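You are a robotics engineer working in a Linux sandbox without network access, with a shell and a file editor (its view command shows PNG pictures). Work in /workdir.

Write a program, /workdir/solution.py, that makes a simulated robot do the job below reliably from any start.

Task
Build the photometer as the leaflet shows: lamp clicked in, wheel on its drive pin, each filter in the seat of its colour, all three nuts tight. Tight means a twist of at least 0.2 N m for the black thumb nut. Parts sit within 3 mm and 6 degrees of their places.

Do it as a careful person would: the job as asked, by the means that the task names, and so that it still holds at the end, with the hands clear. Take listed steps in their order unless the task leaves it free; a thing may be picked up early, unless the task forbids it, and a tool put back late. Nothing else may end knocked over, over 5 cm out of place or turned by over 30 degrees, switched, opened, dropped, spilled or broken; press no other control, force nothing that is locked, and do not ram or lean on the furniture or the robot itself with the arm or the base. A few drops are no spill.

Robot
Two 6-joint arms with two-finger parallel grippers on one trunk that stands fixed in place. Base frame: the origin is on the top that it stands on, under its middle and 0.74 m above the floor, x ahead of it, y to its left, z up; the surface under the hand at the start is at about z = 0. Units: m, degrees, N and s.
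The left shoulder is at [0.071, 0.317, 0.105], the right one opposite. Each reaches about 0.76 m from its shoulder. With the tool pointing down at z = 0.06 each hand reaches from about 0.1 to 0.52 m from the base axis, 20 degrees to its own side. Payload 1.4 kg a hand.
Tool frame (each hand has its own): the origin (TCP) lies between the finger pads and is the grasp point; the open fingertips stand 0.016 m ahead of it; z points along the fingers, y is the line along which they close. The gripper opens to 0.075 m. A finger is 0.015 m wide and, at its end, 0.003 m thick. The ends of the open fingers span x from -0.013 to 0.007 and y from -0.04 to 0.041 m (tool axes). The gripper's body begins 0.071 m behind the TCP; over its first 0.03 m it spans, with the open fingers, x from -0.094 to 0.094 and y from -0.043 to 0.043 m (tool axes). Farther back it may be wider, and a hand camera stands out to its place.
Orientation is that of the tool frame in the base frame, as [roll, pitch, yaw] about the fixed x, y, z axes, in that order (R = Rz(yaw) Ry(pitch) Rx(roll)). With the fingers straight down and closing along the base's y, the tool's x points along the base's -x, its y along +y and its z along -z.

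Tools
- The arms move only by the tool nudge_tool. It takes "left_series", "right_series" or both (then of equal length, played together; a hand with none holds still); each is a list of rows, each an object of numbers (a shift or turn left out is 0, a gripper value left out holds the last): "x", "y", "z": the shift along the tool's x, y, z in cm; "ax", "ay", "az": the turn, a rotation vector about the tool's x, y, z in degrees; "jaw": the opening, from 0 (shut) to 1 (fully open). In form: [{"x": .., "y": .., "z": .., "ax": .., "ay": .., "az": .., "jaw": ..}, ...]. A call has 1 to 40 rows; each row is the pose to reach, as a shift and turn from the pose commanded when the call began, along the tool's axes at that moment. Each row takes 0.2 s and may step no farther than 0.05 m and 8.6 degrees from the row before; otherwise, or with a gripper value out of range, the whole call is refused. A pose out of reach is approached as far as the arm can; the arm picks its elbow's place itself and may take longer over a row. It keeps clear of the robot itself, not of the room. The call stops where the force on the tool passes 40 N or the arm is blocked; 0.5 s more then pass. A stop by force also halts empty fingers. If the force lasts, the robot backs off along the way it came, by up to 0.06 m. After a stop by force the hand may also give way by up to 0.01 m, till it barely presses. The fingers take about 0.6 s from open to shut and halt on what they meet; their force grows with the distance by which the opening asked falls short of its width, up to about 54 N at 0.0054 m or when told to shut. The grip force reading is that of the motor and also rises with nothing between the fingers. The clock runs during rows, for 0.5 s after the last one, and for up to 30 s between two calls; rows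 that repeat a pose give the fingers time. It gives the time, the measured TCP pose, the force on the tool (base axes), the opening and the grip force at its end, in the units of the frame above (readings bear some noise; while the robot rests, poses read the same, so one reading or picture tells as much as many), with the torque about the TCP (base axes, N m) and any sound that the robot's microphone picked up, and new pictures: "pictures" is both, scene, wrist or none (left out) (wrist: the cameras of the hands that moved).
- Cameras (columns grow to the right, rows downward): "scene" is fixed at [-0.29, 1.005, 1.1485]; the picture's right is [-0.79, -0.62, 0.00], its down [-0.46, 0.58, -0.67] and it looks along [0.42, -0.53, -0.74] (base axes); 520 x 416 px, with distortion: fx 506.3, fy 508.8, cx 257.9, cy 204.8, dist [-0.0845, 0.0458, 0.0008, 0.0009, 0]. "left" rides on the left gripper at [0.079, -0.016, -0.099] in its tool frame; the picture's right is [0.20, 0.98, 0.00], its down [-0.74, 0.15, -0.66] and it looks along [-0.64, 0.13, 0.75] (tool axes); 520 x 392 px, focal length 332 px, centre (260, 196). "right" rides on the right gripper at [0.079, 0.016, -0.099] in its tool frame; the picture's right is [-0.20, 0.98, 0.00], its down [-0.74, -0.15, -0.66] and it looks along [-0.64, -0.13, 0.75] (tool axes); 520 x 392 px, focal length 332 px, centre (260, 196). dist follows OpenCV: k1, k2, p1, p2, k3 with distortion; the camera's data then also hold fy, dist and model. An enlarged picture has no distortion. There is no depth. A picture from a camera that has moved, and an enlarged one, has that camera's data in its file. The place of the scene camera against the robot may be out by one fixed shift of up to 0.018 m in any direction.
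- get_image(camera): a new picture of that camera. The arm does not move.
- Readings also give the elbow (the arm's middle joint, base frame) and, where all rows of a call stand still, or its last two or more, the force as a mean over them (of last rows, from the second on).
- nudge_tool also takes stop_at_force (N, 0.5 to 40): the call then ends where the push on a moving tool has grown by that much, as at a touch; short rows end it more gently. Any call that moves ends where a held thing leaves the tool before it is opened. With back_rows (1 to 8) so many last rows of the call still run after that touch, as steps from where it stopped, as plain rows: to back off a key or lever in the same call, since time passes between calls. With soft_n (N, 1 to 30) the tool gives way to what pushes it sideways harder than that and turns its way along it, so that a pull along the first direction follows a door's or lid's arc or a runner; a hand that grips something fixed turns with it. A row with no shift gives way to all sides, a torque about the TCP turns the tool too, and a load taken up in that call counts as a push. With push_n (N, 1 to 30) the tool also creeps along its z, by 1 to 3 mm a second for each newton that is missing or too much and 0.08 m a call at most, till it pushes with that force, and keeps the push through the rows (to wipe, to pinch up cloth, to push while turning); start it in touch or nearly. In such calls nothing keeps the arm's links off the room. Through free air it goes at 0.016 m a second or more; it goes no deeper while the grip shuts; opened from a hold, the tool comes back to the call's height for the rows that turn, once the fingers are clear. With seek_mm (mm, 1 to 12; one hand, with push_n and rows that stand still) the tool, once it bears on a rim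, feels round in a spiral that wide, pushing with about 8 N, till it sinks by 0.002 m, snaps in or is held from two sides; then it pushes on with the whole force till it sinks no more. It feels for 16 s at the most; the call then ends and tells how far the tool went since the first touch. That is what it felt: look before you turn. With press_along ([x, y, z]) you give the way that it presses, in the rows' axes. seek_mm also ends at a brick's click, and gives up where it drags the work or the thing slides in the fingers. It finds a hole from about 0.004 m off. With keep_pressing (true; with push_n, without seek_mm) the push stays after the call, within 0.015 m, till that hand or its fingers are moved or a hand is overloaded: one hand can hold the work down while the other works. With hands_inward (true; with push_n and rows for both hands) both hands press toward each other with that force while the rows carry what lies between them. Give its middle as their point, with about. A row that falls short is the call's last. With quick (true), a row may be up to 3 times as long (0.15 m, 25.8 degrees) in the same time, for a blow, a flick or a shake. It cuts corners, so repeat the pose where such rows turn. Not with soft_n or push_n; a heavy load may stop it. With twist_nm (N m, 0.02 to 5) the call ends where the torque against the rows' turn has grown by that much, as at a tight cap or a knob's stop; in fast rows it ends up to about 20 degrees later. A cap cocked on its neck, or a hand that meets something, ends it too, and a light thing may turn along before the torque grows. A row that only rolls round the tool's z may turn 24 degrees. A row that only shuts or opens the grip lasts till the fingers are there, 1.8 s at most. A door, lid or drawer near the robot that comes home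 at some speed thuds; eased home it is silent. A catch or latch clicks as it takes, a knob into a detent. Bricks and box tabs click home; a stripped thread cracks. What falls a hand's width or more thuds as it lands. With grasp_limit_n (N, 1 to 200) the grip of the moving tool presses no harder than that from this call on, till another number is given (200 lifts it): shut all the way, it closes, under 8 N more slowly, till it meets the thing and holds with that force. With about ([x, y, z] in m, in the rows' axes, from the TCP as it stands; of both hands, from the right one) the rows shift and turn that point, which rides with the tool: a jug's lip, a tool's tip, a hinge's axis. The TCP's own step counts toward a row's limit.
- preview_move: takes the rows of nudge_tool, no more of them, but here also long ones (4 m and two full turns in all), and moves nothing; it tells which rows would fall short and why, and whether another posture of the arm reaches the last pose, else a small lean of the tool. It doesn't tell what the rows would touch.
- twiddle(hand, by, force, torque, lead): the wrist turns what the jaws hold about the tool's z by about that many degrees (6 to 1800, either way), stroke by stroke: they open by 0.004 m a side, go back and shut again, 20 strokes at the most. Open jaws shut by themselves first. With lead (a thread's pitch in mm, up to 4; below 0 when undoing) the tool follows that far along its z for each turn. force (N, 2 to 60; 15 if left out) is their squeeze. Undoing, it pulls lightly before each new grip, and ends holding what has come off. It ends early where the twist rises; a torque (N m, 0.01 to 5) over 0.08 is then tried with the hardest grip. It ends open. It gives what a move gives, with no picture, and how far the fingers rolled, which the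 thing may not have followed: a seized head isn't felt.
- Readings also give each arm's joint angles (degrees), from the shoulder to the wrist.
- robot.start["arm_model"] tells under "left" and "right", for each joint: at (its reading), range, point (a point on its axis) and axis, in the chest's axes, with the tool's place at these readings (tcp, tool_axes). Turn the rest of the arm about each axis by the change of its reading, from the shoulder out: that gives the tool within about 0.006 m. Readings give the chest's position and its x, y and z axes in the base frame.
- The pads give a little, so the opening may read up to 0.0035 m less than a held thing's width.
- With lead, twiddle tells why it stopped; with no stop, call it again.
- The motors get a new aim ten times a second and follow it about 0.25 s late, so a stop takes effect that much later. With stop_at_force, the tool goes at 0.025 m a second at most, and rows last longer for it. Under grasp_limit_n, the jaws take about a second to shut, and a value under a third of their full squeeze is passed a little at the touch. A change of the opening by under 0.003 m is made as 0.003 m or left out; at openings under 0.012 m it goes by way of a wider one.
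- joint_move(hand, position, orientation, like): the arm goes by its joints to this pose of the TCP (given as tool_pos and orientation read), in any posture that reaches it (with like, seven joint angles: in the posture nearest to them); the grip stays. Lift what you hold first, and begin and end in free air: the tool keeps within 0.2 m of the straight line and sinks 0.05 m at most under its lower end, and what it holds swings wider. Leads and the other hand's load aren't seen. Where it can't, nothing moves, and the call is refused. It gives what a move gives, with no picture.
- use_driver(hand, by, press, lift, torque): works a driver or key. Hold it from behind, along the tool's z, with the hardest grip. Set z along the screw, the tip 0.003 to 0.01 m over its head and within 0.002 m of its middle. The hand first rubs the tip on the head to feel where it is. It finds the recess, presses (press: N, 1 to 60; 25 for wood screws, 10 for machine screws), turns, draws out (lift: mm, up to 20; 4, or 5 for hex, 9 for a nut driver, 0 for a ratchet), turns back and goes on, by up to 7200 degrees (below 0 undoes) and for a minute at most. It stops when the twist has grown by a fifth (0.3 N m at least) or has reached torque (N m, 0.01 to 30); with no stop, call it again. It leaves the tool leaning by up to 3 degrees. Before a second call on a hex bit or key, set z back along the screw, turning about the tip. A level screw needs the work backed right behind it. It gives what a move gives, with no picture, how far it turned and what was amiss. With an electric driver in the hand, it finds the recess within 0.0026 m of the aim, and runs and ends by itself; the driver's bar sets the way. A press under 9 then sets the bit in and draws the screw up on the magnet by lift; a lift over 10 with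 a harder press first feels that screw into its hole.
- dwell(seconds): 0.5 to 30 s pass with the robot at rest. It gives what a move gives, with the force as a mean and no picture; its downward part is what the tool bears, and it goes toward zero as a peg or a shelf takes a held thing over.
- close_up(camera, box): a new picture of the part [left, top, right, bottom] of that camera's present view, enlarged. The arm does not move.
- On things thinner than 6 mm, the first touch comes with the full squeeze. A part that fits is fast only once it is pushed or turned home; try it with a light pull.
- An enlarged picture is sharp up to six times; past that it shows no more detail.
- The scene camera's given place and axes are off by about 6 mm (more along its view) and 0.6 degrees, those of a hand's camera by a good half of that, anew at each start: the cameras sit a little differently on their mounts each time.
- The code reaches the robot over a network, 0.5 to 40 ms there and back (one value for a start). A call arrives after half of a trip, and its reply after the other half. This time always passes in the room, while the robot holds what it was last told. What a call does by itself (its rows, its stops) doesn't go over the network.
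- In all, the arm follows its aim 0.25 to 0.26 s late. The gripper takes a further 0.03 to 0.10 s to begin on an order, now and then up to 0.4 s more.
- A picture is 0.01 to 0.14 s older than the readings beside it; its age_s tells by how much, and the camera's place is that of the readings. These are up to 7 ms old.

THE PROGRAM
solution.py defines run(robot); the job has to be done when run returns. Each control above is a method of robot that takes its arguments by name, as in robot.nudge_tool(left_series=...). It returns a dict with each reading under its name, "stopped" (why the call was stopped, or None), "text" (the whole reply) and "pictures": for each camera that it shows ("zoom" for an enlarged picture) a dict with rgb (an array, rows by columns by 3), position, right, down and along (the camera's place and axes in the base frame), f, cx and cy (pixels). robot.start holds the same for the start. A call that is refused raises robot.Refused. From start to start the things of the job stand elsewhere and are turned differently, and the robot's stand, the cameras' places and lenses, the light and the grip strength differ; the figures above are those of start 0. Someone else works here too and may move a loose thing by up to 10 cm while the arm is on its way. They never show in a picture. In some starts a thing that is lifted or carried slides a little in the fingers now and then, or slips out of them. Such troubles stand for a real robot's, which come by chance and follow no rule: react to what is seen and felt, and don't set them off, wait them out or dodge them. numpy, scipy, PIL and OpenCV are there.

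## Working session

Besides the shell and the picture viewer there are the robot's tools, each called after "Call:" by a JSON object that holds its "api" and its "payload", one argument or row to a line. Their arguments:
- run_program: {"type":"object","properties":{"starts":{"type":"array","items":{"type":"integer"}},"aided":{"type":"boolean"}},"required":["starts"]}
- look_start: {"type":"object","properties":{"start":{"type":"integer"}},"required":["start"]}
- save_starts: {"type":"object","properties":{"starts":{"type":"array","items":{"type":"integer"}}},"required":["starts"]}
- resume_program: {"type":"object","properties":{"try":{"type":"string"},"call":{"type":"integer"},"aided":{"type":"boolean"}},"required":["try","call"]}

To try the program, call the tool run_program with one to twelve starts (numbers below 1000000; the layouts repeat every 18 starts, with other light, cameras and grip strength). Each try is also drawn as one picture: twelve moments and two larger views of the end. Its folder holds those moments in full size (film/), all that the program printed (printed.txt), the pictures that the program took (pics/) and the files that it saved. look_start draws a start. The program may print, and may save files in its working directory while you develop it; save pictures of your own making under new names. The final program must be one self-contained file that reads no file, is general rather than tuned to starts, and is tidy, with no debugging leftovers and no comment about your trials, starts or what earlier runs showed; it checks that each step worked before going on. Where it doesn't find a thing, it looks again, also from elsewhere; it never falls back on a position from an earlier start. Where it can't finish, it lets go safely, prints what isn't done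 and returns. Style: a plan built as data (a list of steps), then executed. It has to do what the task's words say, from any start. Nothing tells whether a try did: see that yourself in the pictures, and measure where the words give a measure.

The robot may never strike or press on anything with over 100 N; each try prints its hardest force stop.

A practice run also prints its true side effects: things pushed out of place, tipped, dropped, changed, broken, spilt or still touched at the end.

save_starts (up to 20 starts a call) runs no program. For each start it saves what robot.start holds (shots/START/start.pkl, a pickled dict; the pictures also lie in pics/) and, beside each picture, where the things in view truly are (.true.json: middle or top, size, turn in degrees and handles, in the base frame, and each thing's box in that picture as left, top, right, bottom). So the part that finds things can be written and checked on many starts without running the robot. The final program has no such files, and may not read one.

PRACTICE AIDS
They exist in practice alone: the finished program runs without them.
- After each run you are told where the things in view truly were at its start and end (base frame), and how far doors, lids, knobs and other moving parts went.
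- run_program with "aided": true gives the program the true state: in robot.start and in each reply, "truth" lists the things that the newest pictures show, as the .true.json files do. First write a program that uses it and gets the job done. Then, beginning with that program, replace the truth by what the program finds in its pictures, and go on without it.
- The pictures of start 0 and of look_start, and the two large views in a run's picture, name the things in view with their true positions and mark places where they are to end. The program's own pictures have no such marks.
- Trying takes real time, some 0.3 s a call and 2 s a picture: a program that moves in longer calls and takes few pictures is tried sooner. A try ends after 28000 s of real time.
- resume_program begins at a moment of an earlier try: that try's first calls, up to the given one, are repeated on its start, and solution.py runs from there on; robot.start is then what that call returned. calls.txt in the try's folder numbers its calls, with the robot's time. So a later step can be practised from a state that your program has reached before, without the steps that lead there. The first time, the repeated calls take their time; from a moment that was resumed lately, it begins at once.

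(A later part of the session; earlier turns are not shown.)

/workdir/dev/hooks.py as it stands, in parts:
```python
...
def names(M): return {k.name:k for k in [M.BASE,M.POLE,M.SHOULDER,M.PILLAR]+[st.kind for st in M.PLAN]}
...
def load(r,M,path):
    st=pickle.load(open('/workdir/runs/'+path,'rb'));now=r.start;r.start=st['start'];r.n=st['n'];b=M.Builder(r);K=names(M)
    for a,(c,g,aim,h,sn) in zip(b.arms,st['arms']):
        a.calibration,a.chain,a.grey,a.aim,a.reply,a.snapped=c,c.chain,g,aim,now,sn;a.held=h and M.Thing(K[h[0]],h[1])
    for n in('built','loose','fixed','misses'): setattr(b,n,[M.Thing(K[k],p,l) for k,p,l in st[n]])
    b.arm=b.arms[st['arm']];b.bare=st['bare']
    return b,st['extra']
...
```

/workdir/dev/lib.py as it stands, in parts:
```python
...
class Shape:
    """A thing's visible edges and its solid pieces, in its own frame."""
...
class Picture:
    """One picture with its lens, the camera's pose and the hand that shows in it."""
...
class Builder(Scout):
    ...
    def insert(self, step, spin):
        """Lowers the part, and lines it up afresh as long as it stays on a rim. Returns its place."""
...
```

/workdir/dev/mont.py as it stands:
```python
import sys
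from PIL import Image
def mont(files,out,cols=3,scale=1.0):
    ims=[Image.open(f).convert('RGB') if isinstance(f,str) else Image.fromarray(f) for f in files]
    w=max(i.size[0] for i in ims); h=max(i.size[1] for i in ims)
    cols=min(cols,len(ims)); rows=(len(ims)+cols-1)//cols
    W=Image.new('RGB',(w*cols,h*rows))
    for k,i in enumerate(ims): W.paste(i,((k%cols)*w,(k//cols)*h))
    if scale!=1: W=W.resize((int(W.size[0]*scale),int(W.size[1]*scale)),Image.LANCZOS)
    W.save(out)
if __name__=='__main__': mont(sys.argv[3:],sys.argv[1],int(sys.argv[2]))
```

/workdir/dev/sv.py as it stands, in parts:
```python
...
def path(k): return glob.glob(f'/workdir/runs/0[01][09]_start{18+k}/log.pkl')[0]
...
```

```bash
cd /workdir/runs; grep -h DROP 031*/log.txt | sed -E "s/'name': '[a-z ]+', //; s/'size': \[[^]]*\], //; s/, 'box': \[[^]]*\]//; s/'//g" | cut -c1-140 | sort; grep -h -B2 -A1 stopped 031_start78/log.txt | cut -c1-260; ls 031*/under* | wc -l; python - <<'EOF'
import sys;sys.path.insert(0,'/workdir/dev')
from mont import mont
import glob,os
from PIL import Image
import numpy as np
F={}
for f in sorted(glob.glob('031*/under*'),reverse=True): F.setdefault(os.path.basename(f),f)
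print(list(F))
def crop(f):
    im=Image.open(f).convert('RGB');w,h=im.size
    return np.array(im.resize((390,312)) if 'wheel' in f or 'bridge' in f else im.crop((w/2-130,h/2-104,w/2+130,h/2+104)).resize((390,312),Image.LANCZOS))
mont([crop(f) for f in F.values()],'/workdir/v/a.png',4)
EOF
```

```text
DROP blue filter [293.3 486.5  78.7] [{centre: [0.315, 0.488, 0.01], yaw: -11.0, tilt: 90, foot_top_z: [0.0, 0.021]}]
DROP blue filter [310.2 486.6  56.7] [{centre: [0.289, 0.613, 0.014], yaw: -34.0, tilt: 90, foot_top_z: [0.002, 0.026]}]
DROP blue filter [349.7 413.1  79.4] [{centre: [0.354, 0.416, 0.01], yaw: -103.0, tilt: 90, foot_top_z: [-0.004, 0.024]}]
DROP bridge [ 288.3 -542.1   59.8] [{centre: [0.389, -0.651, -0.728], yaw: 33.0, tilt: 0, foot_top_z: [-0.74, -0.716]}]
DROP bridge [192.5 498.2  61.5] [{centre: [0.219, 0.618, 0.022], yaw: -9.0, tilt: 7, foot_top_z: [0.0, 0.045]}]
DROP bridge [247.2 219.   70.1] [{centre: [0.363, 0.208, 0.019], yaw: 179.0, tilt: 24, foot_top_z: [0.0, 0.038]}]
DROP bridge [374.1  59.6  59.9] [{centre: [0.371, 0.076, 0.012], yaw: -20.0, tilt: 0, foot_top_z: [0.0, 0.024]}]
DROP diffuser [226.4 161.4  84.2] [{centre: [0.149, 0.161, 0.007], yaw: -115.0, tilt: 0, foot_top_z: [0.0, 0.015]}]
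DROP diffuser [247.4 311.6 129.8] [{centre: [0.243, 0.325, 0.039], yaw: 90.0, tilt: 180, foot_top_z: [0.032, 0.047]}]
DROP diffuser [329.2  44.7  85.1] [{centre: [0.42, 0.022, 0.013], yaw: -109.0, tilt: 87, foot_top_z: [-0.004, 0.03]}]
DROP diffuser [366.7 575.6  84.5] [{centre: [0.354, 0.581, 0.007], yaw: 23.0, tilt: 180, foot_top_z: [0.0, 0.015]}]
DROP hood [153.7  78.1  75. ] [{centre: [0.183, 0.065, 0.023], yaw: -129.0, tilt: 90, foot_top_z: [-0.009, 0.056]}]
DROP hood [281.9 233.3 149.9] [{centre: [0.264, 0.232, 0.055], yaw: -44.0, tilt: 90, foot_top_z: [0.024, 0.085]}]
DROP hood [297.3  85.6  72.1] [{centre: [0.316, 0.092, 0.023], yaw: -171.0, tilt: 90, foot_top_z: [-0.007, 0.053]}]
DROP hood [406.6 261.1 146.9] [{centre: [0.41, 0.289, 0.055], yaw: 156.0, tilt: 89, foot_top_z: [0.024, 0.086]}]
DROP lamp plug [167.6 100.5  73.2] [{centre: [0.172, 0.087, 0.012], yaw: -83.0, tilt: 0, foot_top_z: [0.004, 0.02]}]
DROP lamp plug [243.4 143.9 100.9] [{centre: [0.141, 0.29, 0.008], yaw: -1.0, tilt: 180, foot_top_z: [0.0, 0.016]}]
DROP lamp plug [368.4  26.5  85.1] [{centre: [0.439, 0.083, 0.008], yaw: 67.0, tilt: 180, foot_top_z: [0.0, 0.016]}]
DROP red filter [241.8 188.1 146.8] [{centre: [0.305, -0.044, 0.014], yaw: 144.0, tilt: 90, foot_top_z: [0.003, 0.025]}]
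DROP red filter [246.  255.5 120.8] [{centre: [0.269, 0.237, 0.04], yaw: 174.0, tilt: 0, foot_top_z: [0.032, 0.048]}]
DROP red filter [274.5 418.7  86.7] [{centre: [0.264, 0.438, 0.008], yaw: -60.0, tilt: 180, foot_top_z: [0.0, 0.016]}]
DROP red filter [349.9 119.8 118.6] [{centre: [0.347, 0.111, 0.04], yaw: -174.0, tilt: 180, foot_top_z: [0.032, 0.048]}]
DROP spacer [217.8 496.   62.4] [{centre: [0.217, 0.498, 0.009], yaw: -49.0, tilt: 90, foot_top_z: [-0.004, 0.021]}]
DROP spacer [235.1 378.6 106.4] [{centre: [0.223, 0.262, 0.009], yaw: 177.0, tilt: 90, foot_top_z: [-0.004, 0.021]}]
DROP spacer [257.1 486.9  78.6] [{centre: [0.28, 0.492, 0.017], yaw: -133.0, tilt: 111, foot_top_z: [-0.003, 0.037]}]
DROP spacer [325.  439.8 105.4] [{centre: [0.315, 0.338, 0.009], yaw: 165.0, tilt: 90, foot_top_z: [-0.003, 0.02]}]
DROP spacer [339.2 336.3 142. ] [{centre: [0.396, 0.351, 0.041], yaw: -75.0, tilt: 90, foot_top_z: [0.029, 0.052]}]
DROP spacer [375.1 225.4 143.7] [{centre: [0.378, 0.241, 0.041], yaw: -177.0, tilt: 90, foot_top_z: [0.028, 0.053]}]
DROP spacer [377.8 148.3  88.5] [{centre: [0.387, 0.133, 0.041], yaw: 119.0, tilt: 90, foot_top_z: [0.029, 0.052]}]
DROP spacer [378.2 244.1  69.9] [{centre: [0.39, 0.225, 0.009], yaw: -179.0, tilt: 90, foot_top_z: [-0.003, 0.02]}]
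DROP teal filter [174.8 551.9  66.9] [{centre: [0.178, 0.588, 0.008], yaw: -150.0, tilt: 0, foot_top_z: [0.0, 0.016]}]
DROP teal filter [212.   54.2 105.8] [{centre: [0.217, 0.06, 0.008], yaw: 26.0, tilt: 0, foot_top_z: [0.0, 0.016]}]
DROP teal filter [278.1 490.2 103. ] [{centre: [0.245, 0.505, 0.012], yaw: -135.0, tilt: 0, foot_top_z: [0.004, 0.02]}]
DROP teal filter [399.5 257.1 107.8] [{centre: [0.55, 0.264, 0.008], yaw: 168.0, tilt: 0, foot_top_z: [0.0, 0.016]}]
DROP thumb nut [153.2  78.7 109.5] []
DROP thumb nut [161.  555.2 102.5] []
DROP thumb nut [168.8  20.4  57.2] []
DROP thumb nut [198.3 118.7  72.8] []
DROP thumb nut [239.5 517.1  55.7] [{centre: [0.209, 0.542, 0.012], yaw: -50.0, tilt: 180, foot_top_z: [0.004, 0.02]}]
DROP thumb nut [340.5 394.1  89.1] []
DROP thumb nut [394.1 411.9  65.9] []
DROP thumb nut [407.6 257.3 106.4] [{centre: [0.571, 0.326, 0.013], yaw: 165.0, tilt: 90, foot_top_z: [-0.004, 0.03]}]
DROP vial [ 302.  -184.8   78.6] [{centre: [0.303, -0.184, 0.016], yaw: -81.0, tilt: 88, foot_top_z: [-0.008, 0.039]}]
DROP vial [180.9 241.2  72.9] [{centre: [0.172, 0.161, 0.016], yaw: 54.0, tilt: 88, foot_top_z: [-0.006, 0.037]}]
DROP vial [208.2 225.3  67.2] [{centre: [0.214, 0.206, 0.027], yaw: -76.0, tilt: 0, foot_top_z: [0.0, 0.053]}]
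DROP vial [304.9 578.8  90.9] [{centre: [0.317, 0.576, 0.016], yaw: 179.0, tilt: 88, foot_top_z: [-0.006, 0.037]}]
DROP wheel [388.6 578.6  78.6] [{centre: [0.387, 0.572, 0.018], yaw: 117.0, tilt: 7, foot_top_z: [-0.003, 0.04]}]
DROP wheel [392.8 421.2 109.7] [{centre: [0.407, 0.434, 0.01], yaw: 163.0, tilt: 0, foot_top_z: [0.0, 0.02]}]
DROP wheel [394.5 404.2 105.9] [{centre: [0.405, 0.419, 0.01], yaw: -39.0, tilt: 0, foot_top_z: [0.0, 0.02]}]
DROP white filter [294.2 296.1 131.3] [{centre: [0.307, 0.294, 0.04], yaw: 154.0, tilt: 0, foot_top_z: [0.032, 0.048]}]
DROP white filter [300.  175.7 135.7] [{centre: [0.301, 0.18, 0.04], yaw: -6.0, tilt: 180, foot_top_z: [0.032, 0.048]}]
DROP white filter [327.  529.5 103.1] [{centre: [0.476, 0.544, 0.008], yaw: -171.0, tilt: 0, foot_top_z: [0.0, 0.016]}]
DROP yellow filter [228.6 267.2 109. ] [{centre: [0.189, 0.3, 0.01], yaw: 1.0, tilt: 90, foot_top_z: [-0.003, 0.023]}]
DROP yellow filter [294.2  52.9  98. ] [{centre: [0.309, 0.054, 0.008], yaw: 151.0, tilt: 0, foot_top_z: [0.0, 0.016]}]
DROP yellow filter [320.2 133.9  91.6] [{centre: [0.215, 0.151, 0.008], yaw: 92.0, tilt: 0, foot_top_z: [0.0, 0.016]}]
DROP yellow filter [372.2 152.2 147.5] [{centre: [0.365, 0.145, 0.04], yaw: 35.0, tilt: 0, foot_top_z: [0.032, 0.048]}]
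#476 805s l run<travel 8 p[-20.4 722.2 647.1] F[-0.9  4.3  4. ] T[-0.11, 0.04, -0.02] o36.2 
#479 818s l run<travel 33 p[338.  209.6 100. ] F[27.6  3.4 23.2] T[-0.43, 0.66, 0.32] o35.8 
#480 818s l set_fingers<run 1 p[356.6 204.  117.3] F[0.2 0.2 2.3] T[-0.02, 0.06, 0.12] o68.5  stops so far: 1, the hardest at 48 N stopped in row 1 (left hand): the force on the tool passed its limit at 48 N (the readings are from after the stop); the commande
#482 828s l run<travel 35 p[288.4 510.3 311. ] F[2.2 1.  3.7] T[0.09, 0.03, 0.01] o43.8  stops so far: 1, the hardest at 48 N
46
['under_yellow_filter.png', 'under_wheel.png', 'under_vial.png', 'under_thumb_nut.png', 'under_teal_filter.png', 'under_spacer.png', 'under_red_filter.png', 'under_hood.png', 'under_diffuser.png', 'under_bridge.png', 'under_blue_filter.png', 'under_white_filter.png', 'under_lamp_plug.png']
```

View /workdir/v/a.png

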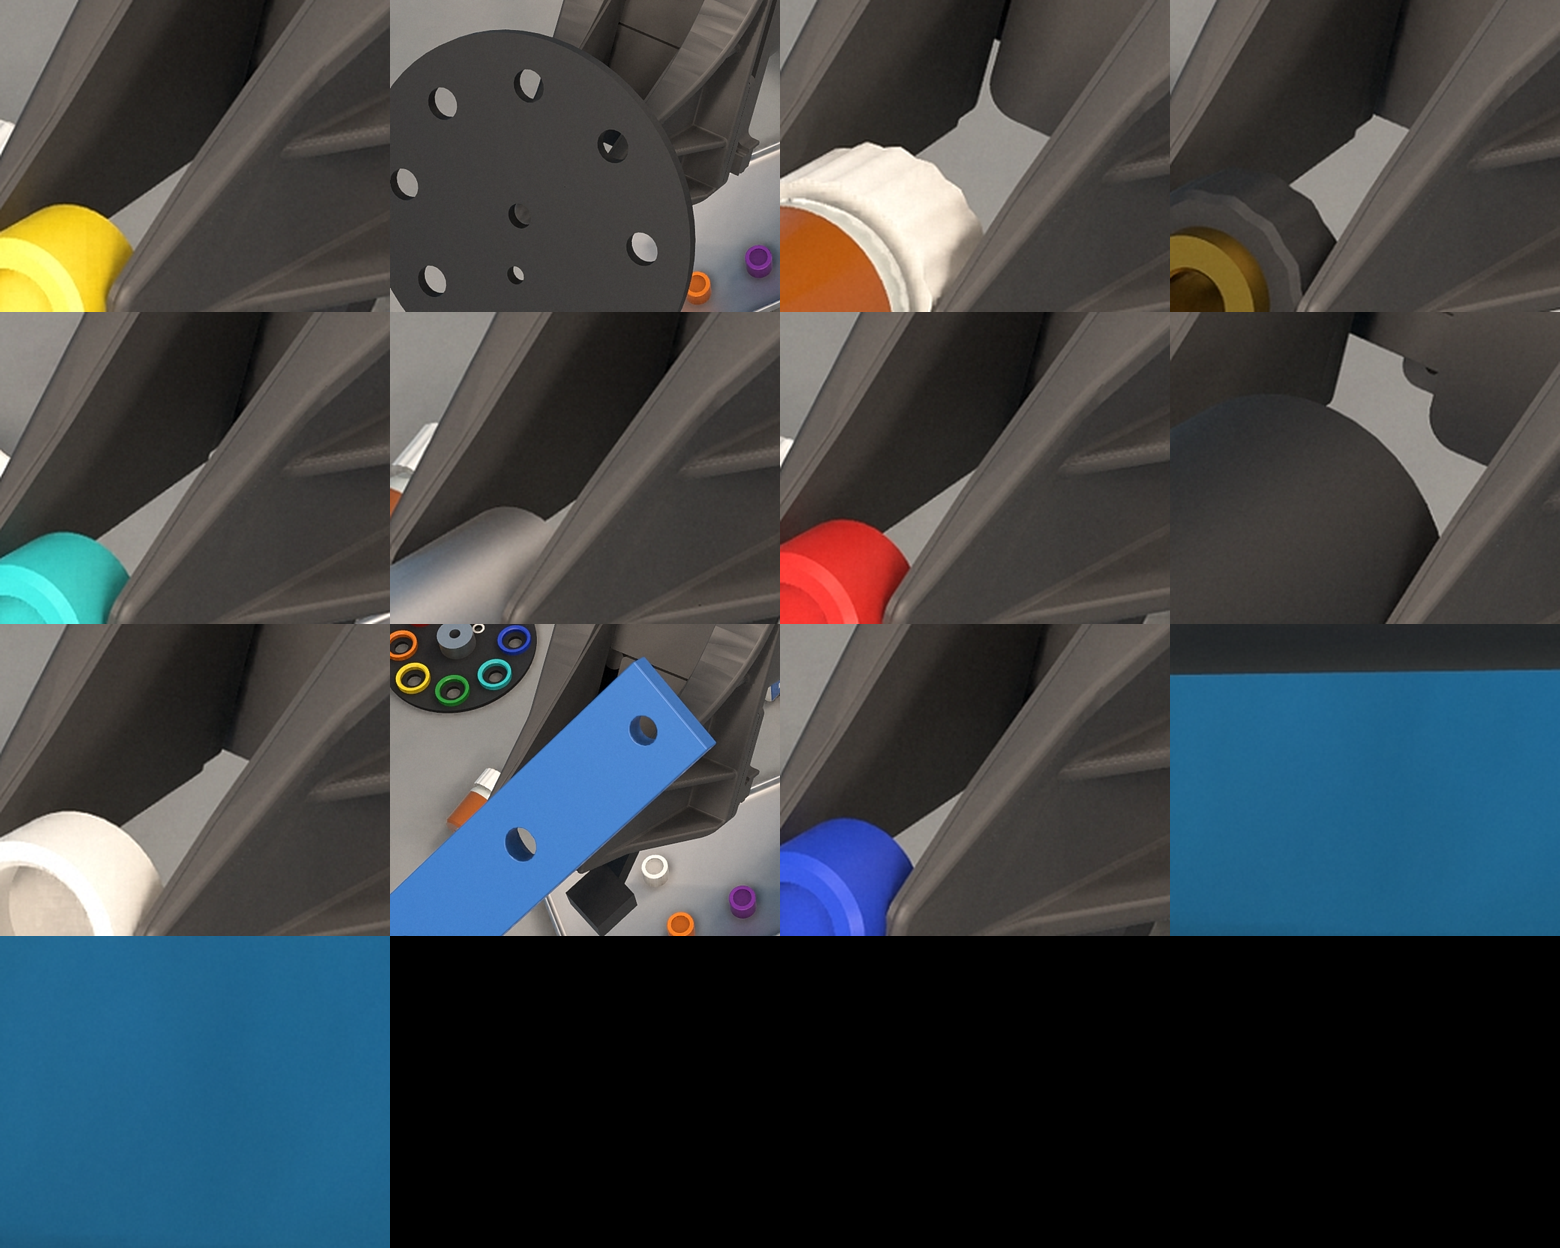

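```bash
cd /workdir/dev; cat > fd.py <<'EOF'
"""fallen-part dataset"""
import sys;sys.path.insert(0,'/workdir/dev')
import lib as M,pickle,cv2,numpy as np,hooks,glob,time
from lib import *
from mont import mont
K=hooks.names(M)
def pic(v):
    eye,tool,blocks,grey,d=v;h=Shape();h.blocks=blocks;return Picture(dict(d,rgb=cv2.imdecode(d['rgb'],1)),eye,(h,tool),grey)
D=[dict(e,run=f.split('/')[-2]) for f in sorted(glob.glob('/workdir/runs/031*/fallen.pkl')) for e in pickle.load(open(f,'rb'))]
for i,e in enumerate(D): e['i']=i;e['tilt']=e['truth'][0]['tilt'] if e['truth'] else -1
def label(im,t,size=(260,196)):
    im=cv2.resize(im,size,interpolation=cv2.INTER_AREA);cv2.putText(im,t,(3,14),0,.5,(255,255,0),1);return im
EOF
python - <<'EOF'
import sys;sys.path.insert(0,'/workdir/dev')
from fd import *
sel=[e for e in D if e['tilt']>60 and e['kind'] in('diffuser','lamp plug','thumb nut')]+[e for e in D if e['tilt']>60 and 'filter' in e['kind']][:6]+[e for e in D if e['kind']=='hood'][:2]+[e for e in D if e['kind']=='vial'][2:]
mont([label(pic(v[1]).data['rgb'],f"{e['i']} {e['kind']} {e['tilt']}",(250,188)) for e in sel[:16] for v in e['views']],'/workdir/v/a.png',6)
EOF
```

```text
(no output)
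```

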